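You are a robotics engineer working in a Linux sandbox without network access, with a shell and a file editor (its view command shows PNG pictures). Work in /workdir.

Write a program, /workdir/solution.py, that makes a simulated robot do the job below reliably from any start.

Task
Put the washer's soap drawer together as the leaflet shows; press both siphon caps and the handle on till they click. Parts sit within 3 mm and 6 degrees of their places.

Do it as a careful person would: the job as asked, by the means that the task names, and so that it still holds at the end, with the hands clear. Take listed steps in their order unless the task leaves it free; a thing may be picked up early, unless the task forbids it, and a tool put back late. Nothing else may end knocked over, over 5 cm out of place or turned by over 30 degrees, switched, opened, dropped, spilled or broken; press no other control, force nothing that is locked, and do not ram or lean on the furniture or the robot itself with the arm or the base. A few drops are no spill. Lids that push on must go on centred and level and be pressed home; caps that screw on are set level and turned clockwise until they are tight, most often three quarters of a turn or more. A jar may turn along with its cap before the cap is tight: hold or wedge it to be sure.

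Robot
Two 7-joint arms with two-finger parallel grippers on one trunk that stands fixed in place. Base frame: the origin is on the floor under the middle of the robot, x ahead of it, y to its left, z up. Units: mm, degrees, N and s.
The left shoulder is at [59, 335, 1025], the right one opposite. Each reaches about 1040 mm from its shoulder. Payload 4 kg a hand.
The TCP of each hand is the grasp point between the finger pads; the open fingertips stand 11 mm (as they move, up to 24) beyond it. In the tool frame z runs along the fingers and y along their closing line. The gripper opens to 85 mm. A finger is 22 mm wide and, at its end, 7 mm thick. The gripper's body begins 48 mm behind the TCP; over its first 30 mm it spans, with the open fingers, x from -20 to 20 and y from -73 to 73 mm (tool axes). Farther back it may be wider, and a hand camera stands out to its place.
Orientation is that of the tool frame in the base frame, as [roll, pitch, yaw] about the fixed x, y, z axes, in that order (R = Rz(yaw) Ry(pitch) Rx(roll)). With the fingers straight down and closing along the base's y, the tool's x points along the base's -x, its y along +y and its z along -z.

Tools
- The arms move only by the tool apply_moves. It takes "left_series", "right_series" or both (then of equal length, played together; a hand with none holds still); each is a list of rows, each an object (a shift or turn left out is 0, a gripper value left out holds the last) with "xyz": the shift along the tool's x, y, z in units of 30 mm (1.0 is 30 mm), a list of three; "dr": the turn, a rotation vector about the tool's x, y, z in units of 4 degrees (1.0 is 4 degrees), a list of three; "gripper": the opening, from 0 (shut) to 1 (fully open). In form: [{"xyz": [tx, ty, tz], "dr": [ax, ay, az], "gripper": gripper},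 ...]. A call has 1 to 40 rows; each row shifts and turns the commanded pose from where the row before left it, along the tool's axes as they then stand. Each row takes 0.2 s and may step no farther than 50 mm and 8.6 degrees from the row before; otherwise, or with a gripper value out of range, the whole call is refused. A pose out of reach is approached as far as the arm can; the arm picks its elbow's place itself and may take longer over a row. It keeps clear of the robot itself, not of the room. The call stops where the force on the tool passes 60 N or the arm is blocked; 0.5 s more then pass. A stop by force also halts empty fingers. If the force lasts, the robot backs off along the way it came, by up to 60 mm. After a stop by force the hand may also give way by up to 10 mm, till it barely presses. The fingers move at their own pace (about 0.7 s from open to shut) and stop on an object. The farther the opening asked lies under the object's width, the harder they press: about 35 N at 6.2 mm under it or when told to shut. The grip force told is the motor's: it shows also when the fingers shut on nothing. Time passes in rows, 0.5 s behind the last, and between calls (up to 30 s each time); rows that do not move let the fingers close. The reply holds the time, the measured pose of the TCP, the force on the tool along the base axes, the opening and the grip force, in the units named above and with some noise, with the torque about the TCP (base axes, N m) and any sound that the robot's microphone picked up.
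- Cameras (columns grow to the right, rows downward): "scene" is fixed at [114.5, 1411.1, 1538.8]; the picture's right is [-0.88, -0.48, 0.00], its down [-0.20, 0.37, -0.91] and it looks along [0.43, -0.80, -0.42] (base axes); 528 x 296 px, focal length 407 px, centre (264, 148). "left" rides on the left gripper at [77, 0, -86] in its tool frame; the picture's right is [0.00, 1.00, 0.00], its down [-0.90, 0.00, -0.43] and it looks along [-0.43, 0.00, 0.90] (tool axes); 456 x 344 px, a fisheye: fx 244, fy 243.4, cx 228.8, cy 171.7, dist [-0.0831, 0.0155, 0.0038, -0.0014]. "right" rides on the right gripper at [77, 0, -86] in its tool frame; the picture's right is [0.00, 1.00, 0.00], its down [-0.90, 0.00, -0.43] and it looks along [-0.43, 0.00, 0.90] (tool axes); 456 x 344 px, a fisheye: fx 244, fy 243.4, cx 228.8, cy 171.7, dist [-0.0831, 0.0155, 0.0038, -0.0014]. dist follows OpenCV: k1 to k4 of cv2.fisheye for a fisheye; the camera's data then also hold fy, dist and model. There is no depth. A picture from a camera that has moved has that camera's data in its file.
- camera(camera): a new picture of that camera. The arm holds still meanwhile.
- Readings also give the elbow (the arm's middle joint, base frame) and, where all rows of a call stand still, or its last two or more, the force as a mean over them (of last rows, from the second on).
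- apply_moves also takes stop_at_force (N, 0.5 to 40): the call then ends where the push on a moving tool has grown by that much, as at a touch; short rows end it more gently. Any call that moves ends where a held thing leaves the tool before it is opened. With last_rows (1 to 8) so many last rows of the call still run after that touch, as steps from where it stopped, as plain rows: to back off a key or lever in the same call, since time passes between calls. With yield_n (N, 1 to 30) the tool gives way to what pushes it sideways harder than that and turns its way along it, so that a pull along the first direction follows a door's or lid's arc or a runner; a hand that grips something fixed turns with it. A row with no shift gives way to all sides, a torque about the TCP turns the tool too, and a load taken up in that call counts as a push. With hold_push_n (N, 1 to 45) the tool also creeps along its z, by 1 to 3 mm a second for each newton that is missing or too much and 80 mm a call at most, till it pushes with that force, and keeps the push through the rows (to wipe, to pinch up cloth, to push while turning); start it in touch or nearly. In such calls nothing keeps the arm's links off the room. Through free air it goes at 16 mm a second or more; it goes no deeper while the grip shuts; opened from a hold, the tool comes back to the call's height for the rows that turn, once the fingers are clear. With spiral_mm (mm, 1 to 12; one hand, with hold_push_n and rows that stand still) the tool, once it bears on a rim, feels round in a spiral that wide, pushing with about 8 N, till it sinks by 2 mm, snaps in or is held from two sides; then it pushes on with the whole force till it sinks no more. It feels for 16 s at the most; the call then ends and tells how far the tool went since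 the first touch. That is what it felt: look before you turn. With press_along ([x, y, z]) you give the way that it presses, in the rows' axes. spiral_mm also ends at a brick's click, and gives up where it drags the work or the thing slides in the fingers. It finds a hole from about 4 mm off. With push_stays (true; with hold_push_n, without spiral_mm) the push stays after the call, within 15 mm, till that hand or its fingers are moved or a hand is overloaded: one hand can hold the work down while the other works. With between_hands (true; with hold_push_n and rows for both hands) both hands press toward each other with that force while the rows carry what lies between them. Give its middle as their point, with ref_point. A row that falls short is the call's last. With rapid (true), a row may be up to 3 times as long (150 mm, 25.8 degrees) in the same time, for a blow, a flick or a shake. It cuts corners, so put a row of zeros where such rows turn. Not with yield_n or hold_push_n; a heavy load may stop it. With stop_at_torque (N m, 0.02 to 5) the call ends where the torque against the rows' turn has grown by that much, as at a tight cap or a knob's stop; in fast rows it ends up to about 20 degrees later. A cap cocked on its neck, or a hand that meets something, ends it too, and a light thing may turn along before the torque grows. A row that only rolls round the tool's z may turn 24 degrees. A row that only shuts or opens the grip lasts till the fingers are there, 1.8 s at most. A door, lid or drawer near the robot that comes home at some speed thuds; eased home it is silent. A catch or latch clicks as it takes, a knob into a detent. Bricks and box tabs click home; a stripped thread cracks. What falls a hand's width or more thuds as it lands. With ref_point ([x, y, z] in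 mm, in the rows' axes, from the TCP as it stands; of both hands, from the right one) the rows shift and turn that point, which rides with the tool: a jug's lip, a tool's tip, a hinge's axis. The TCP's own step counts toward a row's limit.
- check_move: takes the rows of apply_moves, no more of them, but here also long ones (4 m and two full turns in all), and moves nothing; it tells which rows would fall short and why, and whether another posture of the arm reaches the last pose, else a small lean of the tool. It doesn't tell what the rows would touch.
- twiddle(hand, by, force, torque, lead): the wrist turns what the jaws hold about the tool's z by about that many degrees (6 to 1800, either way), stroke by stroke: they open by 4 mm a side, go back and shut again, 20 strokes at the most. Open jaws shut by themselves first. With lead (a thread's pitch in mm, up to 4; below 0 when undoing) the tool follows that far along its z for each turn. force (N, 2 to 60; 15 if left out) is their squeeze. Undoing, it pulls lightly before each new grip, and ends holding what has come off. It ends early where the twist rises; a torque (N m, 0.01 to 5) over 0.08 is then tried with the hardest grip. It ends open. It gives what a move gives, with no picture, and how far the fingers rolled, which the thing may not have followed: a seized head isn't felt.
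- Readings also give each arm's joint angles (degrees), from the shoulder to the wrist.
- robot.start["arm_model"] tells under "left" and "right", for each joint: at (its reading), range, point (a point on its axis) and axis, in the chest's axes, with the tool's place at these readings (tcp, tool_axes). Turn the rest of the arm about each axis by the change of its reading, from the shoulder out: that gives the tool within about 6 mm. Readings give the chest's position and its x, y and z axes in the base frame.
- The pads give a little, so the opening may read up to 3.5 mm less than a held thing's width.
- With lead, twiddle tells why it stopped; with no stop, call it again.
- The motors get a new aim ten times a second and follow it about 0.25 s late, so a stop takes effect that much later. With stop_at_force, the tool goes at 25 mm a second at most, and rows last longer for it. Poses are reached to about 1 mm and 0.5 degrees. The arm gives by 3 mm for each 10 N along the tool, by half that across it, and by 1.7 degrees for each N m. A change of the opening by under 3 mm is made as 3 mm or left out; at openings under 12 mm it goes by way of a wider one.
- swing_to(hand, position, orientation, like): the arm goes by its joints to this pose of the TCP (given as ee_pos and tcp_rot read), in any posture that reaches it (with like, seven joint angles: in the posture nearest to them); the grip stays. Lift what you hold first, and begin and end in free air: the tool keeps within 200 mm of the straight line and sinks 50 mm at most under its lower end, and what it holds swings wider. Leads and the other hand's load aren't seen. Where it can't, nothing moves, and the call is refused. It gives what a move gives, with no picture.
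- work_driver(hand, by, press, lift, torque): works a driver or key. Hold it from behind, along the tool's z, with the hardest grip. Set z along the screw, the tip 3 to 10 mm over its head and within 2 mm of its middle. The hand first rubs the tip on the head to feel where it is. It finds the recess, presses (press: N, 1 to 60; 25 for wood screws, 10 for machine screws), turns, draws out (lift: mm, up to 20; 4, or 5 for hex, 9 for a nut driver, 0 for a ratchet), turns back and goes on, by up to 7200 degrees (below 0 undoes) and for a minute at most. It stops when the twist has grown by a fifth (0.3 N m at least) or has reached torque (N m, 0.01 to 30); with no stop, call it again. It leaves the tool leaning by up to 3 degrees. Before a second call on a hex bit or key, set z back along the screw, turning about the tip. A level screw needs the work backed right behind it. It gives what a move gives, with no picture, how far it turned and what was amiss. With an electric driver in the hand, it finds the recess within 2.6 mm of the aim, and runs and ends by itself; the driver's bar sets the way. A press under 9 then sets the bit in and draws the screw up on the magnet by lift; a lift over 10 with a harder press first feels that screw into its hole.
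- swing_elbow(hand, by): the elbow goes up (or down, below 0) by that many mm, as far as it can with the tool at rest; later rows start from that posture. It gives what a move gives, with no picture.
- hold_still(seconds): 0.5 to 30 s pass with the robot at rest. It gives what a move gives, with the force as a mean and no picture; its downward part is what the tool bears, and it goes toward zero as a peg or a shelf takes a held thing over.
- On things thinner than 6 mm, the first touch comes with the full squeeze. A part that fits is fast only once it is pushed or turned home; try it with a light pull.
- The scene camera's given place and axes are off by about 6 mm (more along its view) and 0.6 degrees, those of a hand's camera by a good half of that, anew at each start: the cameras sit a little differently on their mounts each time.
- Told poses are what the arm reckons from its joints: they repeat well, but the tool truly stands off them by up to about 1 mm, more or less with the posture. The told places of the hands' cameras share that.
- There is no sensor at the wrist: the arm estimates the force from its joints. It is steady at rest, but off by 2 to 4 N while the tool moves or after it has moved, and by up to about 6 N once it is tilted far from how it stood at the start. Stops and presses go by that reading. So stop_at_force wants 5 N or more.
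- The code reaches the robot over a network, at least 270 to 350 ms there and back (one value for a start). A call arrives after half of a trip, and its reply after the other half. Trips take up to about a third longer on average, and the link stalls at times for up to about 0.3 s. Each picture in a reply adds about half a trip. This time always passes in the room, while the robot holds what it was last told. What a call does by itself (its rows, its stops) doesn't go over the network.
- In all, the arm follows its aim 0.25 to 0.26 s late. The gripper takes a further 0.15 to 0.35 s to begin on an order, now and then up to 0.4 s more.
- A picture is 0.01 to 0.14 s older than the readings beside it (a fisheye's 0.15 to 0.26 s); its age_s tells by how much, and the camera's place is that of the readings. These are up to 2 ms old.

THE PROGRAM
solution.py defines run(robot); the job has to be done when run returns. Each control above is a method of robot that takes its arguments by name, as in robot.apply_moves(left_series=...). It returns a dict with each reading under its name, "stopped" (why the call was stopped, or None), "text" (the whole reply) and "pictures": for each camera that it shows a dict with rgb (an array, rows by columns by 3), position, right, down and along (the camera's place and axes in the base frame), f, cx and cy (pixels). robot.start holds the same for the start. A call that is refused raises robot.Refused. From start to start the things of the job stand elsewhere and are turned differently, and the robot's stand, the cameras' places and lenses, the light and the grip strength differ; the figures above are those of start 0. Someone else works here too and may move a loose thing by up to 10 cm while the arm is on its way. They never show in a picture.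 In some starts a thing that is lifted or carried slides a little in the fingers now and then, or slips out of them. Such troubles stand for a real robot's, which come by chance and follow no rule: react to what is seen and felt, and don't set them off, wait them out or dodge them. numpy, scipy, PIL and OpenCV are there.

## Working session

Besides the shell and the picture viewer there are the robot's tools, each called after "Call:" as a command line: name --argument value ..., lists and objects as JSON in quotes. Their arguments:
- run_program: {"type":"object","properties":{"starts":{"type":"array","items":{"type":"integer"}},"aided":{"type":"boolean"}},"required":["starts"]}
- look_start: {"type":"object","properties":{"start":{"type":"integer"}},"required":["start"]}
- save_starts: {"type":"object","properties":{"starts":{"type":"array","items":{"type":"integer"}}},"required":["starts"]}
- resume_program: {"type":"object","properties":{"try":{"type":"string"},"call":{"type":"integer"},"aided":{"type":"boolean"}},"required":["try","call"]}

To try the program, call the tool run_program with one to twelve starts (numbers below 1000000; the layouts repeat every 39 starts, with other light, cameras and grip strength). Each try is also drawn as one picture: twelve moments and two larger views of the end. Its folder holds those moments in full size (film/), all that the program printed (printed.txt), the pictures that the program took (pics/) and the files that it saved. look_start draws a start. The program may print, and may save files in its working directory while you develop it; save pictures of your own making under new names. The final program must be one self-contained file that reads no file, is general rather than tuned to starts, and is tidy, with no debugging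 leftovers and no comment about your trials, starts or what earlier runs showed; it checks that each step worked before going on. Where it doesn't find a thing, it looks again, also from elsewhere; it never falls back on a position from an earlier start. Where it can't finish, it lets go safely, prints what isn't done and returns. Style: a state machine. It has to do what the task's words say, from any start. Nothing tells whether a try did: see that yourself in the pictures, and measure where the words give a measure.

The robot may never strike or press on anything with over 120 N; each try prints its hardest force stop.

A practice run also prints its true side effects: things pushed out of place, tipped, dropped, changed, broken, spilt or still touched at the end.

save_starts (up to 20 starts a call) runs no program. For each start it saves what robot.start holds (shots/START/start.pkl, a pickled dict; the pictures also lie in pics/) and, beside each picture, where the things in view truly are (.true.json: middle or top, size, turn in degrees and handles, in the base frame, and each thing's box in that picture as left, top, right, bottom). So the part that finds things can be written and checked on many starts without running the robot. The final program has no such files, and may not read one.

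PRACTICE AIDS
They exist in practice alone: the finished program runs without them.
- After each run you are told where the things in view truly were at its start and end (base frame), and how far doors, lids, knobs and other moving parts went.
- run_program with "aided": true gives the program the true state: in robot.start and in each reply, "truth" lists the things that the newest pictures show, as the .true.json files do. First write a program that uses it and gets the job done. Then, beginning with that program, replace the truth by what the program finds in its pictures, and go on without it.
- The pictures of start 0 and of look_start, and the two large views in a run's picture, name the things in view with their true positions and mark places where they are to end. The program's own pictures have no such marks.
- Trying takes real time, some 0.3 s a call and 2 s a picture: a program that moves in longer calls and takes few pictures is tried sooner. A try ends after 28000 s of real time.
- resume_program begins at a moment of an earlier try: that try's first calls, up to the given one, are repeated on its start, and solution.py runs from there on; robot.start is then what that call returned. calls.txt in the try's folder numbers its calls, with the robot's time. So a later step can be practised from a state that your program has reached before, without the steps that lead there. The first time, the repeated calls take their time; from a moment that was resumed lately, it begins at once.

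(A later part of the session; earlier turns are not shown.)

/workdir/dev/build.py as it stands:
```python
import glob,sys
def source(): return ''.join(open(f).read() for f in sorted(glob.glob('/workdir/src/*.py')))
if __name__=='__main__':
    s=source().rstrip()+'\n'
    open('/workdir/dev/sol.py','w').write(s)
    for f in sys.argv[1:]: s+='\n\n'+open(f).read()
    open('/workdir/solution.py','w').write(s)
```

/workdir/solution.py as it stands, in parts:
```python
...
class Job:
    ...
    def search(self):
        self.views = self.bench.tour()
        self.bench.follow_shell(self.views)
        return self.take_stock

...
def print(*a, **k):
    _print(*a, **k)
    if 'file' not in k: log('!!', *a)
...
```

```bash
cd /workdir; cat src/20_shapes.py
```

```text
# ------------------------------------------------------------------ shapes

def spread(low, high, spacing):
    count = max(1, int(round((high - low) / spacing)))
    return low + (np.arange(count) + 0.5) * (high - low) / count, (high - low) / count


def circle(radius, spacing):
    turns, _ = spread(0, 2 * np.pi, min(spacing / radius, 0.5))
    return np.column_stack([np.cos(turns), np.sin(turns), 0 * turns])


class Shape:
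    """Boxes (x0, x1, y0, y1, z0, z1), whose edges may be rounded, rods along z (x, y, z0, z1, radius)
    and the mouths of holes (middle, outward normal, radius)."""

    def __init__(self, boxes=(), rods=(), holes=(), spacing=3.0, rounding=0.0):
        self.boxes = np.sort(np.array(boxes, float).reshape(-1, 3, 2), axis=2)
        self.rods, self.holes, self.spacing, self.rounding = list(rods), list(holes), spacing, rounding
        spans = list(self.boxes) + [[(x - r, x + r), (y - r, y + r), (a, b)] for x, y, a, b, r in rods]
        self.low, self.high = np.min(spans, axis=(0, 2)), np.max(spans, axis=(0, 2))
        self.middle, self.size = (self.low + self.high) / 2, np.linalg.norm(self.high - self.low)
        self.round = not len(self.boxes)

    def distance(self, points):
        """Signed distance of points from the surface."""
        best, axes = np.full(len(points), np.inf), np.ascontiguousarray(points.T)
        overs = [np.maximum(box[:, :1] - axes, axes - box[:, 1:]) for box in self.boxes]
        overs += [np.array([np.hypot(axes[0] - x, axes[1] - y) - r, np.maximum(a - axes[2], axes[2] - b)])
                  for x, y, a, b, r in self.rods]
        for over in overs:
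            best = np.minimum(best, np.linalg.norm(np.maximum(over, 0), axis=0) + np.minimum(over.max(0), 0))
        return best

    def entry(self, eye, rays, grown=0.0):
        """How far each ray from the eye runs before it enters the shape."""
        def slabs(low, high, reciprocal):
            first, second = (low - grown - eye) * reciprocal, (high + grown - eye) * reciprocal
            return np.minimum(first, second), np.maximum(first, second)

        result = np.full(len(rays), np.inf)
        reciprocal = 1 / np.where(np.abs(rays) < 1e-9, 1e-9, rays)
        near, far = slabs(self.low, self.high, reciprocal)
        close = np.flatnonzero((near.max(1) < far.min(1)) & (far.min(1) > 0))
        rays, reciprocal, best = rays[close], reciprocal[close], result[close]
        spans = []
        for box in self.boxes:
            near, far = slabs(box[:, 0] + 0.45 * self.rounding, box[:, 1] - 0.45 * self.rounding, reciprocal)
            spans.append((near.max(1), far.min(1)))
        for x, y, a, b, r in self.rods:
            near, far = slabs(np.full(3, a), np.full(3, b), reciprocal)
            start, square = eye[:2] - (x, y), (rays[:, :2] ** 2).sum(1) + 1e-12
            mid = -(rays[:, :2] @ start) / square
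            half = np.sqrt(np.maximum(mid ** 2 - (start @ start - (r + grown) ** 2) / square, 0))
            spans.append((np.maximum(near[:, 2], mid - half), np.minimum(far[:, 2], mid + half)))
        for near, far in spans:
            best = np.where((near < far) & (near > 0), np.minimum(best, near), best)
        result[close] = best
        return result

    @cached_property
    def skin(self):
        """Points on the surface, and their normals scaled by the area each stands for."""
        points, normals = [], []
        for box, axis, side in itertools.product(self.boxes, range(3), (0, 1)):
            lines = [([box[k, side]], 1.0) if k == axis else spread(*box[k], self.spacing) for k in range(3)]
            points.append(np.array(list(itertools.product(*[line for line, _ in lines]))))
            area = np.prod([step for _, step in lines])
            normals.append(np.tile(np.eye(3)[axis] * (2 * side - 1) * area, (len(points[-1]), 1)))
        for x, y, a, b, r in self.rods:
            heights, step = spread(a, b, self.spacing)
            ring = circle(r, self.spacing)
            points += [ring * r + (x, y, z) for z in heights]
            normals += [ring * 2 * np.pi * r / len(ring) * step] * len(heights)
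            radii, step = spread(0, r, self.spacing)
            for radius, (z, sign) in itertools.product(radii, ((a, -1), (b, 1))):
                ring = circle(radius, self.spacing)
                points.append(ring * radius + (x, y, z))
                normals.append(np.tile(Z * sign * 2 * np.pi * radius / len(ring) * step, (len(ring), 1)))
        points, normals = np.vstack(points), np.vstack(normals)
        keep = self.distance(points + 0.1 * unit(normals)) > 0.05
        return points[keep], normals[keep]

    @cached_property
    def creases(self):
        """Points on the outer edges, with the normals of the faces that meet there and the edge's radius."""
        found = []
        for box, axis, i, j in itertools.product(self.boxes, range(3), (0, 1), (0, 1)):
            a, b = (axis + 1) % 3, (axis + 2) % 3
            line, _ = spread(*box[axis] + (self.rounding, -self.rounding), self.spacing * 0.7)
            points = np.zeros((len(line), 3))
            points[:, axis], points[:, a], points[:, b] = line, box[a, i], box[b, j]
            found.append(np.broadcast_arrays(points, np.eye(3)[a] * (2 * i - 1), np.eye(3)[b] * (2 * j - 1), self.rounding))
        for x, y, a, b, r in self.rods:
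            ring = circle(r, self.spacing * 0.5)
            found += [np.broadcast_arrays(ring * r + (x, y, z), ring, Z * sign, 0) for z, sign in ((a, -1), (b, 1))]
        points, first, second, radii = (np.vstack(column) for column in zip(*found))
        keep = np.all([self.distance(points + 0.2 * side) > 0.05
                       for side in (first + second, first - second, second - first)], axis=0)
        found = [(points[keep], first[keep], second[keep], radii[keep])]
        for middle, normal, r in self.holes:
            ring = circle(r, self.spacing * 0.5) @ frame_of(middle, normal, (1, 2, 3))[:3, :3].T
            found.append(np.broadcast_arrays(ring * r + middle, -ring, np.asarray(normal, float), 0))
        return [np.vstack(column) for column in zip(*found)]

    @cached_property
    def hull(self):
        """Points that stand for the shape when it is kept clear of other things."""
        return np.vstack([self.skin[0], self.creases[0]])

    def edges(self, eye):
        """Edge points that face the eye, their directions, and which lie on the outline."""
        points, first, second, radii = self.creases
        facing = [((eye - points) * normal).sum(1) > 0 for normal in (first, second)]
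        keep, outline, ways = facing[0] | facing[1], facing[0] ^ facing[1], np.cross(first, second)
        grazed = unit(np.cross(ways, eye - points)) * np.where(facing[0], 1, -1)[:, None]
        points = points + radii * (np.where(outline[:, None], grazed, unit(first + second)) - first - second)
        found = [(points[keep], ways[keep], outline[keep])]
        for x, y, a, b, r in self.rods:
            toward = np.r_[eye[:2] - (x, y), 0]
            share = min(r / (np.linalg.norm(toward) + 1e-9), 1.0)
            heights, _ = spread(a, b, self.spacing * 0.5)
            for sign in (-1, 1):
                normal = unit(toward) * share + np.cross(Z, unit(toward)) * sign * np.sqrt(1 - share ** 2)
                line = normal * r + (x, y, 0) + heights[:, None] * Z
                line = line[self.distance(line + 0.2 * normal) > 0.05]
                found.append((line, np.tile(Z, (len(line), 1)), np.ones(len(line), bool)))
        return [np.concatenate(column) for column in zip(*found)]


class Lines:
    """Straight edges (x0, x1, y0, y1, z0, z1) that hide nothing."""

    def __init__(self, spans):
        ends = np.array(spans, float).reshape(-1, 1, 3, 2)
        self.points = (ends[..., 0] + (ends[..., 1] - ends[..., 0]) * np.linspace(0.15, 0.85, 12)[:, None]).reshape(-1, 3)
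        self.ways = unit(ends[:, 0, :, 1] - ends[:, 0, :, 0]).repeat(12, axis=0)

    def entry(self, eye, rays, grown=0.0):
        return np.full(len(rays), np.inf)

    def edges(self, eye):
        return self.points, self.ways, np.ones(len(self.points), bool)


class Body:
    """A shape at a place in the base frame."""

    def __init__(self, shape, place, colour=None):
        self.shape, self.pose, self.colour = shape, place, colour

    @property
    def middle(self):
        return carry(self.pose, self.shape.middle)

    def entry(self, eye, rays, grown=0.0):
        return self.shape.entry(carry(inverse(self.pose), eye), rays @ self.pose[:3, :3], grown)


def clearance(points, bodies, enough=12.0):
    """The least distance from the points to the bodies, told up to 'enough'."""
    least, columns = enough, np.vstack([points.T, np.ones(len(points))])
    for body in bodies:
        local, shape = inverse(body.pose)[:3] @ columns, body.shape
        near = ((local > shape.low[:, None] - least) & (local < shape.high[:, None] + least)).all(0)
        if near.any():
            least = min(least, shape.distance(local[:, near].T).min())
    return least


def mirrored(boxes, axis):
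    boxes = np.array(boxes, float).reshape(-1, 3, 2)
    twins = boxes.copy()
    twins[:, axis] *= -1
    return [box.ravel() for box in np.vstack([boxes, twins])]


def cheeks(x, y, length, inner, outer, height, along=0):
    """Two blocks with a gap between them that runs along x (0) or y (1)."""
    spans = [[(-length / 2, length / 2), (side * inner, side * outer)] for side in (-1, 1)]
    return [(*np.add(span[along], x), *np.add(span[1 - along], y), *height) for span in spans]


# ------------------------------------------------------------------ the drawings of the kit
# The board's frame lies in the middle of its top, with the leaflet toward +x and the drawer's
# front toward +y.  The frames of the parts lie in the middle of their feet.

NEAR_SLOTS, FAR_SLOTS, ROW = (20, -50), (40, -85), 34
POSTS = ((-ROW, 50), (-ROW, -15))
FLOOR, RIM, POST_TOP = 4.0, 56.0, 30.0
CAP_LENGTH, CAP_RADIUS = 38.0, 11.0
HOLE_HEIGHT, PEG_LENGTH = 45.0, 7.0
PLATE_RACKS = ((-15, -290), (85, -210), (-15, -210), (85, -290))

BOARD = Shape([(-140, 140, -340, 340, -10, 0)], spacing=6)
TABLE = Shape([(-155, 360, -385, 385, -40, -10)], spacing=20)
SURROUNDS = Shape(mirrored([(-155, 900, 530, 900, -40, 170), (260, 900, 370, 530, -40, 140)], 1), spacing=100)
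RACKS = Shape(
    [box for x, y in PLATE_RACKS for box in cheeks(x, y, 40, 2.5, 8.5, (0, 12))]
    + [box for y in (-35, 65) for box in cheeks(-100, y, 30, 2.5, 8.5, (0, 12), along=1)]
    + [box for x in (-15, 115) for box in cheeks(x, 304, 24, 4.5, 10.5, (0, 14))]
    + [box for y in (-90, 50) for box in cheeks(55, y, 40, 71, 79, (0, 12), along=1)]
    + cheeks(60, 210, 94, 4, 12, (0, 10)) + [(*span, 206, 214, 0, 10) for span in ((13, 21), (29, 91), (99, 107))]
    + [(15, 95, -151, -143, 0, 12)])
SHEET = Shape([(0, 4, -210, 210, 0, 305)], spacing=8)
LEAFLET = Shape([(-3, 6, -213, 213, -3, 308)] + [(x, x + 56, -213, 213, 0.58 * x, 0.58 * x + 40) for x in (0, 56, 112)], spacing=8)
LEAFLET_STANDS = shift(163, 0, -10) @ turn(Y, 30)
SHELL = Shape(
    mirrored([(66, 70, -120, 120, 0, RIM)], 0) + mirrored([(-70, 70, 116, 120, 0, RIM)], 1)
    + [(-70, 70, -120, 120, 0, FLOOR), (-35, 35, 120, 124.5, 0, 54), (-45, 45, 124.5, 128, 0, 54),
       (-52, 52, 120, 128, 0, 5.5)]
    + [box for y in NEAR_SLOTS for box in cheeks(-63, y, 6, 2.5, 5.5, (FLOOR, 48))]
    + [box for y in FAR_SLOTS for box in cheeks(63, y, 6, 2.5, 5.5, (FLOOR, 48))]
    + [box for y in (-113, 113) for box in cheeks(0, y, 6, 2.5, 5.5, (FLOOR, 48), along=1)],
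    rods=[(x, y, FLOOR, POST_TOP, 4.2) for x, y in POSTS])
SHELL_STANDS = shift(55, -20)
CAP = Shape(rods=[(0, 0, 0, CAP_LENGTH - 2, CAP_RADIUS), (0, 0, CAP_LENGTH - 2, CAP_LENGTH, CAP_RADIUS - 1.8)])
LONG_DIVIDER = Shape(
    [(-115.5, 115.5, -2, 2, 0, 52), (-33, 3, -2, 2, 52, 70)]
    + [box for x in NEAR_SLOTS for box in cheeks(x, 5, 6, 2.5, 5.5, (2, 45), along=1)]
    + [box for x in FAR_SLOTS for box in cheeks(x, -5, 6, 2.5, 5.5, (2, 45), along=1)])
TAB = (-12.5, 12.5, -2, 2, 48, 68)
PLATE = Shape([(-31.3, 31.3, -2, 2, 0, 48), TAB], spacing=2.5)
SIEVE = Shape([(-31.3, 31.3, -2, 2, 0, 7), TAB, (-31.3, 31.3, -2, 2, 41, 48)] + mirrored([(23.5, 31.3, -2, 2, 7, 41)], 0),
              spacing=2.5)
COVER = Shape([(-47, 47, -35, 35, 6, 9), (-29.5, -3, -5.5, 5.5, 9, 26)] + mirrored([(42.5, 45.5, -30.5, 30.5, 0, 6)], 0)
              + mirrored([(-45.5, 45.5, 27.5, 30.5, 0, 6)], 1), holes=[((22, 0, 9), Z, 16), ((22, 0, 6), -Z, 16)])
PANEL = Shape(
    [(-80, 80, -4, 4, 0, 80)] + mirrored([(45.5, 50, -12, -4, 6, 54), (38.5, 50, -12, -8.5, 6, 54)], 0),
    holes=[((x, 4 * side, HOLE_HEIGHT), side * Y, 3.5) for x in (-35, 35) for side in (-1, 1)])
HANDLE = Shape([(-50, 50, -8, 8, 21, 35)], spacing=2.5, rounding=2.7,
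               rods=[rod for x in (-35, 35) for rod in ((x, 0, PEG_LENGTH, 21, 7), (x, 0, 0, PEG_LENGTH, 2.8))])


# ------------------------------------------------------------------ the hand, in its tool frame

FULL_OPENING = 85.0
EYE = pose((77, 0, -86), np.column_stack([Y, heading(180, -25.5), heading(180, 64.5)]))
JAWS = Shape([(-11, 11, -30, 30, 0, 20)], spacing=7)
OPEN_PADS = Lines(mirrored([(-11.1, 8.4, 42.7, 42.7, 10.2, 10.2), (-11.1, -11.1, 42.7, 42.7, -25, 10.2),
                            (8.4, 8.4, 42.8, 51.3, 10.2, 10.2), (8.4, 8.4, 45.9, 45.9, -25, 10.2)], 1))


def fingertip(opening):
    """How far the fingertips stand beyond the TCP."""
    return np.sqrt(57.0 ** 2 - (opening / 2 - 6.5) ** 2) - 33.0


@lru_cache(maxsize=None)
def hand_shape(opening):
    half, tip = opening / 2, fingertip(opening)
    knuckle, crank = np.array([half + 25, tip - 50]), np.array([56 + opening / 7, -64 - opening * 0.28])
    boxes = [(-11, 11, half, half + 7.5, tip - 37.5, tip), (-8, 8, half, half + 13, tip - 38, tip - 5),
             (-14, 14, half + 2, half + 17, tip - 50, tip - 37), (-14, 14, half + 2, half + 26, tip - 55, tip - 42)]
    for share in np.linspace(0, 1, 6):
        y, z = knuckle + (crank - knuckle) * share
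        boxes.append((-14, 14, y - 7, y + 7, z - 7, z + 7))
        y, z = (half + 10) * (1 - share) + 13 * share, (tip - 55) * (1 - share) - 80 * share
        boxes.append((-19, 19, y - 7, y + 7, z - 7, z + 7))
    return Shape(mirrored(boxes, 1) + [(-20, 20, -28, 28, -70, -48), (-20, 20, -44, 44, -100, -62),
                                       (-59, -30, -16, 16, -122, -79), (62, 99, -17, 17, -115, -79),
                                       (35, 65, -17, 17, -126, -100), (35, 84, -47, 47, -168, -141)],
                 rods=[(0, 0, -320, -98, 42)], spacing=6)
```

```bash
cd /workdir; cat src/30_vision.py
```

```text
# ------------------------------------------------------------------ pictures

def play(shifts, turns, axes=np.eye(3)):
    """How far a pose may be off, along and about three axes."""
    return block_diag(axes * shifts, axes * turns)


STEADY_VIEW, LOOSE_MOUNT = play(0.35, 0.08), play((3, 3, 6), 0.4)
FAR_OFF = 1e4
Evidence = namedtuple("Evidence", "view likeness depth")


def best_of(results):
    """The best of some results that are given as (merit, what was found)."""
    return max(results, key=lambda result: result[0])


def sample(image, pixels, method=cv2.INTER_LINEAR):
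    """Values of an image at a two-dimensional array of pixels."""
    pixels = pixels.astype(np.float32)
    return cv2.remap(image, pixels[..., 0], pixels[..., 1], method)


def in_sight(eye, points, bodies, grown=-0.1):
    """Which of the points have none of the bodies between them and the eye."""
    rays, reach = unit(points - eye), np.linalg.norm(points - eye, axis=1)
    seen = np.ones(len(points), bool)
    for body in bodies:
        seen[seen] = body.entry(eye, rays[seen], grown) > reach[seen] - 0.5
    return seen


class View:
    """A hand camera's picture, the place it was taken from, and the hands that hide part of it."""

    def __init__(self, picture, arm, tool, hands, steady=STEADY_VIEW):
        self.picture, self.rgb = picture, np.asarray(picture["rgb"], np.float32)
        self.focal = np.array([picture["f"], picture.get("fy", picture["f"])])
        self.centre = np.array([picture["cx"], picture["cy"]])
        self.lens = np.r_[np.asarray(picture["dist"], float)[::-1], 1.0]
        self.arm, self.told, self.hands = arm, tool @ EYE, hands
        self.drift, self.steady, self.casts = np.zeros(6), steady, {}

    @property
    def pose(self):
        return self.told @ nudge(self.arm.mount + self.drift)

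    @property
    def eye(self):
        return self.pose[:3, 3]

    def project(self, points):
        local = carry(inverse(self.pose), points)
        across = np.hypot(local[..., 0], local[..., 1]) + 1e-9
        theta = np.minimum(np.arctan2(across, local[..., 2]), 1.5)
        scale = theta * np.polyval(self.lens, theta ** 2) / across
        return self.centre + self.focal * local[..., :2] * scale[..., None]

    def rays(self, pixels):
        flat = (pixels - self.centre) / self.focal
        radius = np.linalg.norm(flat, axis=-1, keepdims=True) + 1e-9
        theta = radius
        for _ in range(8):
            theta = radius / np.polyval(self.lens, theta ** 2)
        return np.concatenate([flat / radius * np.sin(theta), np.cos(theta)], axis=-1) @ self.pose[:3, :3].T

    def framed(self, pixels, border=4):
        size = np.array(self.rgb.shape[1::-1])
        return (((pixels > border) & (pixels < size - 1 - border)).all(-1)
                & (np.linalg.norm((pixels - self.centre) / self.focal, axis=-1) < 0.95))

    def sees(self, points, bodies):
        """Which of the points lie in the picture with nothing in front of them."""
        seen = self.framed(self.project(points))
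        seen[seen] = in_sight(self.eye, points[seen], self.hands, 1.5)
        seen[seen] = in_sight(self.eye, points[seen], bodies)
        return seen

    @cached_property
    def grid(self):
        """Every second pixel of every second row."""
        rows, columns = self.rgb.shape[:2]
        return np.stack(np.meshgrid(np.arange(0.5, columns, 2), np.arange(0.5, rows, 2)), axis=-1)

    def depth(self, bodies, grown):
        """For each pixel, how far off the nearest of these bodies is."""
        nearest = np.full(self.grid.shape[:2], FAR_OFF, np.float32)
        for body in bodies:
            key = body.shape, body.pose.tobytes(), grown
            if key not in self.casts:
                self.casts[key] = body.entry(self.eye, self.rays(self.grid).reshape(-1, 3), grown).astype(np.float32)
            nearest = np.minimum(nearest, self.casts[key].reshape(nearest.shape))
        return nearest.repeat(2, 0).repeat(2, 1)

    def covered(self, bodies, grown):
        return self.depth(bodies, grown) < FAR_OFF

    @property
    def blind(self):
        return self.covered(self.hands, 1.0) | ~self.framed(self.grid, 0).repeat(2, 0).repeat(2, 1)

    def likeness(self, colour):
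        """For each pixel, from -1 to 1, whether it has this colour."""
        rgb = cv2.GaussianBlur(self.rgb, (0, 0), 0.6) / self.arm.white
        light = rgb.mean(2)
        red, green, blue = np.moveaxis(rgb / (3 * light[..., None] + 0.06), 2, 0)
        greenish, reddish, dusk = green - (red + blue) / 2, red - blue, np.maximum(0.2 - light, 0)
        margins = {
            "wood": ((reddish - 0.1) / 0.04, (light - 0.2) / 0.05),
            "blue": ((-reddish - 0.13) / 0.08,),
            "green": ((greenish - 0.1) / 0.03, (green - red - 0.04) / 0.03),
            "orange": ((red - green + 0.16 * light - 0.21) / 0.02, (reddish - 0.18) / 0.04, (light - 0.17) / 0.04),
            "black": ((0.12 + 2 * dusk - np.abs(reddish)) / 0.04, (0.02 + dusk - greenish) / 0.012, (0.52 - light) / 0.07),
            "grey": ((0.1 - np.abs(reddish)) / 0.04, (0.02 - greenish) / 0.012, (light - 0.16) / 0.05),
        }[colour]
        return np.clip(np.min(margins, axis=0), -1, 1).astype(np.float32)

    def evidence(self, colour, table, known):
        """The likeness over the table, left open at blurred borders and where a known body could pass for that colour."""
        result = cv2.morphologyEx(self.likeness(colour), cv2.MORPH_CLOSE, np.ones((3, 3)), iterations=2)
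        result = np.maximum(result, np.minimum(cv2.dilate(result, np.ones((3, 3))), 0))
        alike = self.covered([body for body in known if body.colour in (colour, "any")], 2.0)
        if colour == "black":  # grey in the shade is as dark as black in the light
            alike |= self.covered([body for body in known if body.colour == "grey"], 2.0) & (self.likeness("grey") > 0.9)
        on_table = self.covered([table], -7.0 if colour in ("grey", "black") else 14.0)
        result[self.blind | (result > 0) & (alike | ~on_table)] = 0
        return Evidence(self, result, self.depth(known, 0.5))

    def edges(self, body, bodies):
        """The edge points of a body that this picture can show, and their normals in it."""
        points, ways, outline = body.shape.edges(carry(inverse(body.pose), self.eye))
        world = carry(body.pose, points)
        seen = self.sees(world, bodies) & (np.linalg.norm(world - self.eye, axis=1) < 520)
        pixels = self.project(world)
        along = self.project(carry(body.pose, points + 0.5 * ways)) - pixels
        if (seen & outline).any():
            seen &= outline | (cKDTree(pixels[seen & outline]).query(pixels)[0] > 3.5)
        seen &= np.linalg.norm(along, axis=1) > 0.1
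        return points[seen], unit(along[seen])[:, ::-1] * (-1, 1)

    def nearest_edges(self, pixels, normals, reach):
        """Along each normal: how far off the likeliest edge lies, and how strong it is."""
        steps = np.arange(-reach - 1, reach + 1.01, 0.25)
        line = pixels[:, None] + normals[:, None] * steps[:, None]
        beside = (normals[:, ::-1] * (-1, 1))[:, None]
        profile = sum(sample(self.rgb, line + side * beside, cv2.INTER_CUBIC) for side in (-1, 0, 1)) / 3
        slope = np.linalg.norm(profile[:, 4:] - profile[:, :-4], axis=2) / np.sqrt(3)
        before, middle, after, steps = slope[:, :-2], slope[:, 1:-1], slope[:, 2:], steps[3:-3]
        merit = np.where((middle >= before) & (middle > after), middle * np.exp(-(steps / reach) ** 2), 0)
        best = np.arange(len(pixels)), merit.argmax(1)
        curve = np.minimum(before[best] - 2 * middle[best] + after[best], -1e-6)
        distance = steps[best[1]] + np.clip(0.125 * (before[best] - after[best]) / curve, -0.25, 0.25)
        return distance, np.where(merit[best] > 0, middle[best], 0)


def view_of_pads(views):
    """The mean of one camera's pictures, in which only its open fingers stay sharp, in the tool's frame."""
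    picture = dict(views[0].picture, rgb=np.mean([view.rgb for view in views], axis=0))
    return View(picture, views[0].arm, np.eye(4), [], STEADY_VIEW / 20)


def silhouette(view, colour):
    """A view in which the only edges are the borders of one colour."""
    twin = copy.copy(view)
    twin.rgb = np.repeat(cv2.GaussianBlur(view.likeness(colour), (0, 0), 1.0)[..., None] * 60, 3, axis=2)
    return twin


def fit_edges(views, free, fixed, others=(), reaches=(4, 3, 2, 1.5, 1.5), mounts=False):
    """Moves the free bodies ({body: its play}) and the cameras until the edges of the free and
    the fixed bodies lie on those in the pictures."""
    arms = list({view.arm.name: view.arm for view in views}.values()) if mounts else []
    owners = list(free) + list(views) + arms
    column = {owner: slice(6 * i, 6 * i + 6) for i, owner in enumerate(owners)}
    plays = block_diag(*free.values(), *[view.steady for view in views], *[LOOSE_MOUNT] * len(arms))
    stiffness = np.linalg.inv(plays @ plays.T)
    state = np.concatenate([np.zeros(6)] * len(free) + [view.drift for view in views] + [arm.mount for arm in arms])
    starts = {body: (pose(body.middle), pose(-body.middle) @ body.pose) for body in free}
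    bodies = list(free) + list(fixed)

    def leverage(frame, points, gradient):
        return np.hstack([gradient @ frame[:3, :3],
                          np.radians(np.cross(points - frame[:3, 3], gradient) @ frame[:3, :3])])

    for round_, reach in enumerate(reaches):
        if round_ % 2 == 0:
            edges = [(view, body, *view.edges(body, bodies + list(others))) for view in views for body in bodies]
        matches = []
        for view, body, points, normals in edges:
            if len(points):
                pixels = view.project(carry(body.pose, points))
                distance, strength = view.nearest_edges(pixels, normals, reach)
                matches.append((view, body, points, normals, pixels + normals * distance[:, None],
                                np.clip((strength - 3) / 15, 0, 1)))
        for _ in range(3):
            normal, pull = stiffness.copy(), -stiffness @ state
            for view, body, points, normals, targets, trust in matches:
                world = carry(body.pose, points)
                pixels = view.project(world[None] + np.vstack([np.zeros(3), np.eye(3) * 0.1])[:, None])
                miss = ((targets - pixels[0]) * normals).sum(1)
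                gradient = ((pixels[1:] - pixels[0]) * normals).sum(2).T / 0.1
                rows = np.zeros((len(points), len(state)))
                rows[:, column[view]] = -leverage(view.pose, world, gradient)
                if mounts:
                    rows[:, column[view.arm]] = rows[:, column[view]]
                if body in free:
                    rows[:, column[body]] = leverage(pose(body.middle), world, gradient)
                weight = 2 * trust / (1 + (miss / max(0.4, reach / 3)) ** 2) ** 2
                normal += rows.T @ (rows * weight[:, None])
                pull += rows.T @ (weight * miss)
            state = state + np.linalg.solve(normal, pull)
            for body, (pivot, start) in starts.items():
                body.pose = pivot @ nudge(state[column[body]]) @ start
            for view in views:
                view.drift = state[column[view]]
            for arm in arms:
                arm.mount = state[column[arm]]
    for body, (pivot, start) in starts.items():
        if body.shape.round:
            body.pose = body.pose @ turn(Z, -offset(pivot @ start, body.pose)[5])


def support(views, body, others):
    """The share of a body's edges that the pictures bear out, and how many were in sight."""
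    hits = []
    for view in views:
        points, normals = view.edges(body, [body] + list(others))
        if len(points):
            distance, strength = view.nearest_edges(view.project(carry(body.pose, points)), normals, 2)
            hits.extend((np.abs(distance) < 0.8) & (strength > 4))
    return (np.mean(hits) if hits else 0.0), len(hits)


def vote(seen, points):
    """The likeness that a picture shows at a two-dimensional array of points; 0 where something known hides them."""
    pixels, distance = seen.view.project(points), np.linalg.norm(seen.view.eye - points, axis=-1)
    return sample(seen.likeness, pixels) * (distance < sample(seen.depth, pixels, cv2.INTER_NEAREST) + 3)


def coverage(evidence, shape, poses):
    """For each pose of a shape: how much of it is seen in its colour, and how much in another (1 is all of it)."""
    points, normals = shape.skin
    every = max(1, len(points) // 300)
    picks = np.random.default_rng(0).permutation(len(points))[::every]
    world = points[picks] @ poses[:, :3, :3].transpose(0, 2, 1) + poses[:, None, :3, 3]
    normals = normals[picks] @ poses[:, :3, :3].transpose(0, 2, 1)
    right, wrong, usual = 0.0, 0.0, 0.0
    for seen in evidence:
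        toward = seen.view.eye - world
        area = np.maximum((toward * normals).sum(2), 0) / np.linalg.norm(toward, axis=2) ** 3
        votes = area * vote(seen, world)
        right, wrong = right + np.maximum(votes, 0).sum(1), wrong - np.minimum(votes, 0).sum(1)
        usual = usual + area.sum(1).mean()
    return right / usual, wrong / usual


def climb(merit, start, spreads, middle, rounds=6, count=80, settle=lambda poses: poses):
    """Random search for the pose of most merit near a start, by shifts along the base's axes and turns about 'middle'."""
    random, best = np.random.default_rng(1), start
    for round_ in range(rounds):
        steps = random.normal(size=(count, 6)) * np.asarray(spreads, float) * 0.7 ** round_
        steps[0] = 0
        pivot = pose(carry(best, middle))
        poses = settle(pivot @ nudge(steps) @ inverse(pivot) @ best)
        best = poses[merit(poses).argmax()]
    return best


def find_mount(view, pads):
    """Sets where a camera sits on its hand, by its picture of the finger pads."""
    tries = []
    for guess in itertools.product((-4, 0, 4), (-5, 0, 5), (-12, -6, 0, 6, 12)):
        view.arm.mount = np.r_[guess, 0.0, 0.0, 0.0]
        fit_edges([view], {}, [pads], reaches=(6, 4, 2), mounts=True)
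        tries.append((support([view], pads, [])[0], view.arm.mount))
    view.arm.mount = best_of(tries)[1]


def overhead(view, image, frame, xs, ys):
    """An image as it falls on the plane z = 0 of a frame; its rows run along x."""
    grid = np.stack(np.meshgrid(xs, ys, [0.0], indexing="ij"), axis=-1)[:, :, 0]
    return sample(image, view.project(carry(frame, grid)))


def find_board(views):
    """The board's rough pose: wood of its size, with the pale shell at its place on it."""
    cell = 8.0
    xs, ys = np.arange(0, 1100, cell), np.arange(-900, 900, cell)
    maps = [np.where(view.blind, 0, view.likeness("wood")).astype(np.float32) for view in views]
    across, along = np.meshgrid(np.arange(-36, 37) * cell, np.arange(-54, 55) * cell, indexing="ij")
    best = (-1.0, None)
    for height in np.arange(650, 851, 10.0):
        plan = sum(overhead(view, wood, shift(z=height), xs, ys) for view, wood in zip(views, maps))
        for yaw in range(-24, 25, 3):
            x, y, _ = np.moveaxis(carry(turn(Z, -yaw), np.stack([across, along, 0 * along], -1)), -1, 0)
            beyond = np.maximum(np.abs(x) - BOARD.high[0], np.abs(y) - BOARD.high[1])
            pattern = np.where(beyond < -30, 0.2, np.where(beyond < 0, 1.0, np.where(beyond < 30, -1.0, 0.0)))
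            pattern[(np.abs(x - SHELL_STANDS[0, 3]) < 60) & (np.abs(y - SHELL_STANDS[1, 3]) < 110)] = -0.5
            match = cv2.matchTemplate(plan, pattern.astype(np.float32), cv2.TM_CCORR) / np.abs(pattern).sum()
            row, column = np.unravel_index(match.argmax(), match.shape)
            if match.max() > best[0]:
                best = match.max(), shift(xs[row + 36], ys[column + 54], height) @ turn(Z, yaw)
    return best[1] if best[0] > 0.3 else None
```

```bash
cd /workdir/dev; python3 build.py; cd ..; cp -r src tmp/src_048; python3 - <<'E'
import ast,re,collections
s=open('solution.py').read(); t=ast.parse(s)
defs=collections.Counter(); uses=collections.Counter()
for n in ast.walk(t):
    if isinstance(n,(ast.FunctionDef,ast.ClassDef)): defs[n.name]+=1
    elif isinstance(n,ast.Name): (uses if isinstance(n.ctx,ast.Load) else defs)[n.id]+=1
    elif isinstance(n,ast.Attribute): (uses if isinstance(n.ctx,ast.Load) else defs)[n.attr]+=1
    elif isinstance(n,ast.alias): defs[(n.asname or n.name).split('.')[0]]+=1
print('never used:',[k for k in defs if not uses[k]])
for f in ast.walk(t):
    if isinstance(f,ast.FunctionDef):
        st={n.id for n in ast.walk(f) if isinstance(n,ast.Name) and isinstance(n.ctx,ast.Store)}|{a.arg for a in f.args.args}
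        ld={n.id for n in ast.walk(f) if isinstance(n,ast.Name) and isinstance(n.ctx,ast.Load)}
        u=st-ld-{'_','self'}
        if u: print(' unused in',f.name,u)
L=s.split('\n'); print(len(L),'lines; longest',max(map(len,L)))
for i,l in enumerate(L,1):
    if re.search(r'open\(|truth|pickle|print\(|sleep|TODO|debug|trial|start \d',l): print(i,l.strip()[:140])
E
md5sum solution.py
```

```text
never used: ['_']
 unused in entry {'grown', 'eye'}
 unused in edges {'eye'}
 unused in cramped {'arm'}
 unused in cramped {'arm'}
2321 lines; longest 137
1995 print(f"{state.__name__}: {trouble}")
1999 print("Not done: " + ", ".join(missing) if missing else "The drawer is put together.")
f8970c0c5718af9a4e85ea4c4abcbe4b  solution.py
```

Call:
run_program --starts '[29,30,31,32,33,34,35,36,37,38]'

```text
start 29: the program ran to its end; ended at 1464 s after 577 calls; force stops 0; side effects: none; picture: runs/049_start29/film.png
truly, at the start (base frame, mm): long divider middle [428.0, 30.0, 785.0], turned -90.0 degrees; short divider middle [613.0, -160.0, 784.0], turned -90.0 degrees; gel flap middle [613.0, -240.0, 784.0], turned -90.0 degrees; sieve middle [513.0, -160.0, 784.0], turned -90.0 degrees; short divider middle [513.0, -240.0, 784.0], turned -90.0 degrees; softener cover middle [433.0, 276.0, 763.0], turned -90.0 degrees; front panel middle [578.0, 350.0, 790.0], turned 180.0 degrees; siphon cap middle [547.0, -209.0, 761.0], turned 127.0 degrees; siphon cap middle [398.0, -146.0, 761.0], turned -154.0 degrees; drawer handle middle [521.0, 184.0, 758.0], turned 177.0 degrees; soap drawer shell middle [583.0, 34.0, 778.0], turned -90.0 degrees; soap drawer job board middle [528.0, 50.0, 752.0], turned -90.0 degrees; soap drawer leaflet middle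 [787.0, 59.0, 873.0], turned -89.0 degrees
truly, at the end (base frame, mm): long divider middle [583.0, 29.0, 789.0], turned -90.0 degrees; short divider middle [549.0, 49.0, 788.0], turned -90.0 degrees; gel flap middle [618.0, 69.0, 788.0], turned 90.0 degrees; sieve middle [616.0, -57.0, 788.0], turned -90.0 degrees; short divider middle [549.0, -20.0, 788.0], turned -90.0 degrees; softener cover middle [550.0, 98.0, 813.0], turned -90.0 degrees; front panel middle [584.0, 158.0, 790.0], turned 180.0 degrees; siphon cap middle [549.0, 14.0, 775.0], turned 78.0 degrees; siphon cap middle [549.0, 79.0, 775.0], turned 0.0 degrees; drawer handle middle [584.0, 177.0, 795.0], turned 180.0 degrees
aim: the long divider left the fingers
The drawer is put together.

start 30: the program ran to its end; ended at 567 s after 185 calls; force stops 0; side effects: none; picture: runs/049_start30/film.png
truly, at the start (base frame, mm): long divider middle [528.0, -70.0, 785.0], turned -90.0 degrees; short divider middle [713.0, -260.0, 784.0], turned -90.0 degrees; gel flap middle [713.0, -340.0, 784.0], turned -90.0 degrees; sieve middle [613.0, -260.0, 784.0], turned -90.0 degrees; short divider middle [613.0, -340.0, 784.0], turned -90.0 degrees; softener cover middle [547.0, 149.0, 763.0], turned -47.0 degrees; front panel middle [678.0, 250.0, 790.0], turned 180.0 degrees; siphon cap middle [799.0, -277.0, 751.0], turned 50.0 degrees; siphon cap middle [532.0, -368.0, 761.0], turned 57.0 degrees; drawer handle middle [536.0, 300.0, 756.0], turned -57.0 degrees; soap drawer job board middle [628.0, -50.0, 752.0], turned -90.0 degrees; soap drawer shell middle [683.0, -66.0, 778.0], turned -90.0 degrees; soap drawer leaflet middle [884.0, -46.0, 873.0], turned -90.0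 degrees
truly, at the end (base frame, mm): long divider middle [528.0, -70.0, 785.0], turned -90.0 degrees; short divider middle [713.0, -260.0, 784.0], turned -90.0 degrees; gel flap middle [713.0, -340.0, 784.0], turned -90.0 degrees; sieve middle [613.0, -260.0, 784.0], turned -90.0 degrees; short divider middle [613.0, -340.0, 784.0], turned -90.0 degrees; softener cover middle [547.0, 149.0, 763.0], turned -47.0 degrees; front panel middle [678.0, 250.0, 790.0], turned 180.0 degrees; siphon cap middle [799.0, -277.0, 751.0], turned 50.0 degrees; siphon cap middle [649.0, -20.0, 775.0], turned -30.0 degrees; drawer handle middle [536.0, 300.0, 756.0], turned -57.0 degrees
choose_grip: there is no way to take the siphon cap
choose_grip: there is no way to take the siphon cap
choose_grip: there is no way to take the siphon cap
choose_grip: there is no way to take the siphon cap
choose_grip: there is no way to take the siphon cap
choose_grip: there is no way to take the siphon cap
choose_grip: there is no way to take the siphon cap
choose_grip: there is no way to take the siphon cap
choose_grip: there is no way to take the siphon cap
choose_grip: there is no way to take the siphon cap
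Not done: siphon cap, long divider, short divider, short divider, sieve, gel flap, softener cover, front panel, handle

start 31: the program ran to its end; ended at 1461 s after 561 calls; force stops 0; side effects: none; picture: runs/049_start31/film.png
truly, at the start (base frame, mm): long divider middle [328.0, -70.0, 785.0], turned -90.0 degrees; short divider middle [513.0, -260.0, 784.0], turned -90.0 degrees; gel flap middle [513.0, -340.0, 784.0], turned -90.0 degrees; sieve middle [413.0, -260.0, 784.0], turned -90.0 degrees; short divider middle [413.0, -340.0, 784.0], turned -90.0 degrees; softener cover middle [349.0, 232.0, 763.0], turned -89.0 degrees; front panel middle [478.0, 250.0, 790.0], turned 180.0 degrees; siphon cap middle [333.0, -419.0, 751.0], turned 5.0 degrees; siphon cap middle [466.0, -221.0, 761.0], turned -114.0 degrees; drawer handle middle [557.0, 149.0, 767.0], turned -124.0 degrees; soap drawer leaflet middle [688.0, -56.0, 873.0], turned -92.0 degrees; soap drawer shell middle [483.0, -66.0, 778.0], turned -90.0 degrees; soap drawer job board middle [428.0, -50.0, 752.0], turned -90.0 degrees
truly, at the end (base frame, mm): long divider middle [482.0, -71.0, 789.0], turned -90.0 degrees; short divider middle [449.0, -51.0, 788.0], turned -89.0 degrees; gel flap middle [516.0, -30.0, 788.0], turned -90.0 degrees; sieve middle [517.0, -155.0, 788.0], turned -90.0 degrees; short divider middle [449.0, -121.0, 788.0], turned -89.0 degrees; softener cover middle [448.0, -2.0, 813.0], turned -89.0 degrees; front panel middle [481.0, 58.0, 790.0], turned -179.0 degrees; siphon cap middle [449.0, -86.0, 775.0], turned -75.0 degrees; drawer handle middle [481.0, 77.0, 795.0], turned 1.0 degrees
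The drawer is put together.

start 32: the program ran to its end; ended at 1362 s after 542 calls; force stops 0; side effects: none; picture: runs/049_start32/film.png
truly, at the start (base frame, mm): long divider middle [378.0, -120.0, 785.0], turned -90.0 degrees; short divider middle [563.0, -310.0, 784.0], turned -90.0 degrees; gel flap middle [563.0, -390.0, 784.0], turned -90.0 degrees; sieve middle [463.0, -310.0, 784.0], turned -90.0 degrees; short divider middle [463.0, -390.0, 784.0], turned -90.0 degrees; softener cover middle [375.0, 64.0, 763.0], turned 169.0 degrees; front panel middle [528.0, 200.0, 790.0], turned 180.0 degrees; siphon cap middle [680.0, -400.0, 751.0], turned -152.0 degrees; siphon cap middle [370.0, -262.0, 761.0], turned -22.0 degrees; drawer handle middle [428.0, -90.0, 758.0], turned 86.0 degrees; soap drawer shell middle [533.0, -116.0, 778.0], turned -90.0 degrees; soap drawer job board middle [478.0, -100.0, 752.0], turned -90.0 degrees
truly, at the end (base frame, mm): long divider middle [533.0, -121.0, 789.0], turned -90.0 degrees; short divider middle [499.0, -101.0, 788.0], turned -90.0 degrees; gel flap middle [567.0, -81.0, 788.0], turned -89.0 degrees; sieve middle [567.0, -205.0, 788.0], turned -90.0 degrees; short divider middle [500.0, -171.0, 788.0], turned -90.0 degrees; softener cover middle [499.0, -51.0, 813.0], turned -90.0 degrees; front panel middle [532.0, 8.0, 790.0], turned -180.0 degrees; siphon cap middle [499.0, -71.0, 775.0], turned -3.0 degrees; siphon cap middle [499.0, -136.0, 775.0], turned -76.0 degrees; drawer handle middle [532.0, 27.0, 795.0], turned -180.0 degrees
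The drawer is put together.

start 33: the program ran to its end; ended at 1375 s after 567 calls; force stops 0; side effects: none; picture: runs/049_start33/film.png
truly, at the start (base frame, mm): long divider middle [528.0, 80.0, 785.0], turned -90.0 degrees; short divider middle [713.0, -110.0, 784.0], turned -90.0 degrees; gel flap middle [713.0, -190.0, 784.0], turned -90.0 degrees; sieve middle [613.0, -110.0, 784.0], turned -90.0 degrees; short divider middle [613.0, -190.0, 784.0], turned -90.0 degrees; softener cover middle [541.0, 290.0, 763.0], turned -54.0 degrees; front panel middle [678.0, 400.0, 790.0], turned 180.0 degrees; siphon cap middle [572.0, -3.0, 761.0], turned 129.0 degrees; siphon cap middle [740.0, -232.0, 761.0], turned -79.0 degrees; drawer handle middle [724.0, 280.0, 761.0], turned -9.0 degrees; soap drawer job board middle [628.0, 100.0, 752.0], turned -90.0 degrees; soap drawer shell middle [683.0, 84.0, 778.0], turned -90.0 degrees
truly, at the end (base frame, mm): long divider middle [684.0, 79.0, 789.0], turned -90.0 degrees; short divider middle [650.0, 99.0, 788.0], turned -90.0 degrees; gel flap middle [717.0, 119.0, 788.0], turned -90.0 degrees; sieve middle [718.0, -6.0, 788.0], turned -91.0 degrees; short divider middle [650.0, 29.0, 788.0], turned -90.0 degrees; softener cover middle [650.0, 149.0, 813.0], turned -90.0 degrees; front panel middle [684.0, 208.0, 790.0], turned 180.0 degrees; siphon cap middle [650.0, 129.0, 775.0], turned -15.0 degrees; siphon cap middle [650.0, 64.0, 775.0], turned 173.0 degrees; drawer handle middle [684.0, 227.0, 795.0], turned 180.0 degrees
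The drawer is put together.

start 34: the program ran to its end; ended at 1578 s after 625 calls; force stops 0; side effects: none; picture: runs/049_start34/film.png
truly, at the start (base frame, mm): long divider middle [428.0, -70.0, 785.0], turned -90.0 degrees; short divider middle [613.0, -260.0, 784.0], turned -90.0 degrees; gel flap middle [613.0, -340.0, 784.0], turned -90.0 degrees; sieve middle [513.0, -260.0, 784.0], turned -90.0 degrees; short divider middle [513.0, -340.0, 784.0], turned -90.0 degrees; softener cover middle [418.0, 271.0, 763.0], turned 78.0 degrees; front panel middle [578.0, 250.0, 790.0], turned 180.0 degrees; siphon cap middle [539.0, -418.0, 751.0], turned -61.0 degrees; siphon cap middle [553.0, -233.0, 761.0], turned 38.0 degrees; drawer handle middle [504.0, 156.0, 758.0], turned -130.0 degrees; soap drawer shell middle [583.0, -66.0, 778.0], turned -90.0 degrees; soap drawer job board middle [528.0, -50.0, 752.0], turned -90.0 degrees
truly, at the end (base frame, mm): long divider middle [584.0, -71.0, 789.0], turned -90.0 degrees; short divider middle [550.0, -51.0, 788.0], turned -90.0 degrees; gel flap middle [618.0, -31.0, 788.0], turned -90.0 degrees; sieve middle [617.0, -156.0, 788.0], turned -90.0 degrees; short divider middle [550.0, -121.0, 788.0], turned 90.0 degrees; softener cover middle [550.0, -2.0, 813.0], turned -90.0 degrees; front panel middle [585.0, 58.0, 790.0], turned 180.0 degrees; siphon cap middle [550.0, -21.0, 775.0], turned 90.0 degrees; siphon cap middle [550.0, -86.0, 775.0], turned 18.0 degrees; drawer handle middle [585.0, 77.0, 795.0], turned 180.0 degrees
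aim: the short divider left the fingers
take: the fingers did not get hold of the short divider
reach: the sieve is not where it was
The drawer is put together.

start 35: the program ran to its end; ended at 1712 s after 671 calls; force stops 0; side effects: none; picture: runs/049_start35/film.png
truly, at the start (base frame, mm): long divider middle [378.0, -20.0, 785.0], turned -90.0 degrees; short divider middle [563.0, -210.0, 784.0], turned -90.0 degrees; gel flap middle [563.0, -290.0, 784.0], turned -90.0 degrees; sieve middle [463.0, -210.0, 784.0], turned -90.0 degrees; short divider middle [463.0, -290.0, 784.0], turned -90.0 degrees; softener cover middle [383.0, 226.0, 763.0], turned -90.0 degrees; front panel middle [528.0, 300.0, 790.0], turned 180.0 degrees; siphon cap middle [527.0, -256.0, 761.0], turned -33.0 degrees; siphon cap middle [525.0, -178.0, 761.0], turned -149.0 degrees; drawer handle middle [478.0, 182.0, 758.0], turned 160.0 degrees; soap drawer shell middle [533.0, -16.0, 778.0], turned -90.0 degrees; soap drawer leaflet middle [740.0, 68.0, 873.0], turned -91.0 degrees; soap drawer job board middle [478.0, 0.0, 752.0], turned -90.0 degrees
truly, at the end (base frame, mm): long divider middle [533.0, -22.0, 789.0], turned -90.0 degrees; short divider middle [499.0, -1.0, 788.0], turned 90.0 degrees; gel flap middle [568.0, 18.0, 788.0], turned -90.0 degrees; sieve middle [567.0, -106.0, 788.0], turned -90.0 degrees; short divider middle [499.0, -71.0, 788.0], turned -91.0 degrees; softener cover middle [499.0, 49.0, 813.0], turned -90.0 degrees; front panel middle [533.0, 108.0, 790.0], turned 180.0 degrees; siphon cap middle [499.0, 29.0, 775.0], turned -174.0 degrees; siphon cap middle [499.0, -36.0, 775.0], turned -47.0 degrees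; drawer handle middle [533.0, 127.0, 795.0], turned 180.0 degrees
set_down: the siphon cap left the fingers
reach: the siphon cap is not where it was
aim: the short divider left the fingers
The drawer is put together.

start 36: the program ran to its end; ended at 1145 s after 460 calls; force stops 0; side effects: none; picture: runs/049_start36/film.png
truly, at the start (base frame, mm): long divider middle [478.0, -20.0, 785.0], turned -90.0 degrees; short divider middle [663.0, -210.0, 784.0], turned -90.0 degrees; gel flap middle [663.0, -290.0, 784.0], turned -90.0 degrees; sieve middle [563.0, -210.0, 784.0], turned -90.0 degrees; short divider middle [563.0, -290.0, 784.0], turned -90.0 degrees; softener cover middle [515.0, 174.0, 763.0], turned 85.0 degrees; front panel middle [628.0, 300.0, 790.0], turned 180.0 degrees; siphon cap middle [704.0, -174.0, 761.0], turned 111.0 degrees; siphon cap middle [469.0, -187.0, 761.0], turned 7.0 degrees; drawer handle middle [629.0, 245.0, 758.0], turned 171.0 degrees; soap drawer job board middle [578.0, 0.0, 752.0], turned -90.0 degrees; soap drawer shell middle [633.0, -16.0, 778.0], turned -90.0 degrees
truly, at the end (base frame, mm): long divider middle [634.0, -20.0, 789.0], turned -90.0 degrees; short divider middle [600.0, -1.0, 788.0], turned -89.0 degrees; gel flap middle [668.0, 20.0, 788.0], turned -90.0 degrees; sieve middle [668.0, -105.0, 788.0], turned -90.0 degrees; short divider middle [599.0, -71.0, 788.0], turned -90.0 degrees; softener cover middle [600.0, 48.0, 813.0], turned -90.0 degrees; front panel middle [633.0, 108.0, 790.0], turned -180.0 degrees; siphon cap middle [600.0, -36.0, 775.0], turned 162.0 degrees; siphon cap middle [599.0, 29.0, 775.0], turned -118.0 degrees; drawer handle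 middle [633.0, 127.0, 795.0], turned -180.0 degrees
The drawer is put together.

start 37: the program ran to its end; ended at 996 s after 301 calls; force stops 0; side effects: none; picture: runs/049_start37/film.png
truly, at the start (base frame, mm): long divider middle [378.0, 30.0, 785.0], turned -90.0 degrees; short divider middle [563.0, -160.0, 784.0], turned -90.0 degrees; gel flap middle [563.0, -240.0, 784.0], turned -90.0 degrees; sieve middle [463.0, -160.0, 784.0], turned -90.0 degrees; short divider middle [463.0, -240.0, 784.0], turned -90.0 degrees; softener cover middle [370.0, 333.0, 763.0], turned 104.0 degrees; front panel middle [528.0, 350.0, 790.0], turned 180.0 degrees; siphon cap middle [540.0, -273.0, 761.0], turned -155.0 degrees; siphon cap middle [425.0, 27.0, 761.0], turned 64.0 degrees; drawer handle middle [426.0, 189.0, 758.0], turned -78.0 degrees; soap drawer shell middle [533.0, 34.0, 778.0], turned -90.0 degrees; soap drawer job board middle [478.0, 50.0, 752.0], turned -90.0 degrees; soap drawer leaflet middle [738.0, 38.0, 873.0], turned -89.0 degrees
truly, at the end (base frame, mm): long divider middle [377.0, 22.0, 785.0], turned -90.0 degrees; short divider middle [563.0, -160.0, 784.0], turned -90.0 degrees; gel flap middle [563.0, -240.0, 784.0], turned -90.0 degrees; sieve middle [463.0, -160.0, 784.0], turned -90.0 degrees; short divider middle [463.0, -240.0, 784.0], turned -90.0 degrees; softener cover middle [370.0, 333.0, 763.0], turned 104.0 degrees; front panel middle [528.0, 350.0, 790.0], turned 180.0 degrees; siphon cap middle [540.0, -275.0, 761.0], turned -81.0 degrees; siphon cap middle [394.0, -40.0, 761.0], turned 167.0 degrees; drawer handle middle [426.0, 189.0, 758.0], turned -78.0 degrees
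choose_grip: there is no way to take the siphon cap
choose_grip: there is no way to take the siphon cap
choose_grip: there is no way to take the siphon cap
choose_grip: there is no way to take the siphon cap
choose_grip: there is no way to take the siphon cap
choose_grip: there is no way to take the siphon cap
choose_grip: there is no way to take the siphon cap
choose_grip: there is no way to take the siphon cap
choose_grip: there is no way to take the siphon cap
Not done: siphon cap, siphon cap, long divider, short divider, short divider, sieve, gel flap, softener cover, front panel, handle

start 38: the program ran to its end; ended at 1260 s after 503 calls; force stops 0; side effects: none; picture: runs/049_start38/film.png
truly, at the start (base frame, mm): long divider middle [428.0, 80.0, 785.0], turned -90.0 degrees; short divider middle [613.0, -110.0, 784.0], turned -90.0 degrees; gel flap middle [613.0, -190.0, 784.0], turned -90.0 degrees; sieve middle [513.0, -110.0, 784.0], turned -90.0 degrees; short divider middle [513.0, -190.0, 784.0], turned -90.0 degrees; softener cover middle [420.0, 300.0, 763.0], turned -104.0 degrees; front panel middle [578.0, 400.0, 790.0], turned 180.0 degrees; siphon cap middle [466.0, 40.0, 761.0], turned -166.0 degrees; siphon cap middle [396.0, -71.0, 761.0], turned 41.0 degrees; drawer handle middle [652.0, 458.0, 753.0], turned -18.0 degrees; soap drawer shell middle [583.0, 84.0, 778.0], turned -90.0 degrees; soap drawer job board middle [528.0, 100.0, 752.0], turned -90.0 degrees; soap drawer leaflet middle [785.0, 100.0, 873.0], turned -90.0 degrees
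truly, at the end (base frame, mm): long divider middle [582.0, 79.0, 789.0], turned -90.0 degrees; short divider middle [549.0, 99.0, 788.0], turned 90.0 degrees; gel flap middle [616.0, 118.0, 788.0], turned 90.0 degrees; sieve middle [616.0, -6.0, 788.0], turned -90.0 degrees; short divider middle [549.0, 29.0, 788.0], turned -90.0 degrees; softener cover middle [549.0, 148.0, 813.0], turned -90.0 degrees; front panel middle [583.0, 208.0, 790.0], turned 180.0 degrees; siphon cap middle [549.0, 129.0, 775.0], turned -138.0 degrees; siphon cap middle [549.0, 64.0, 775.0], turned -20.0 degrees; drawer handle middle [583.0, 226.0, 795.0], turned 180.0 degrees
reach: the siphon cap is not where it was
The drawer is put together.
```

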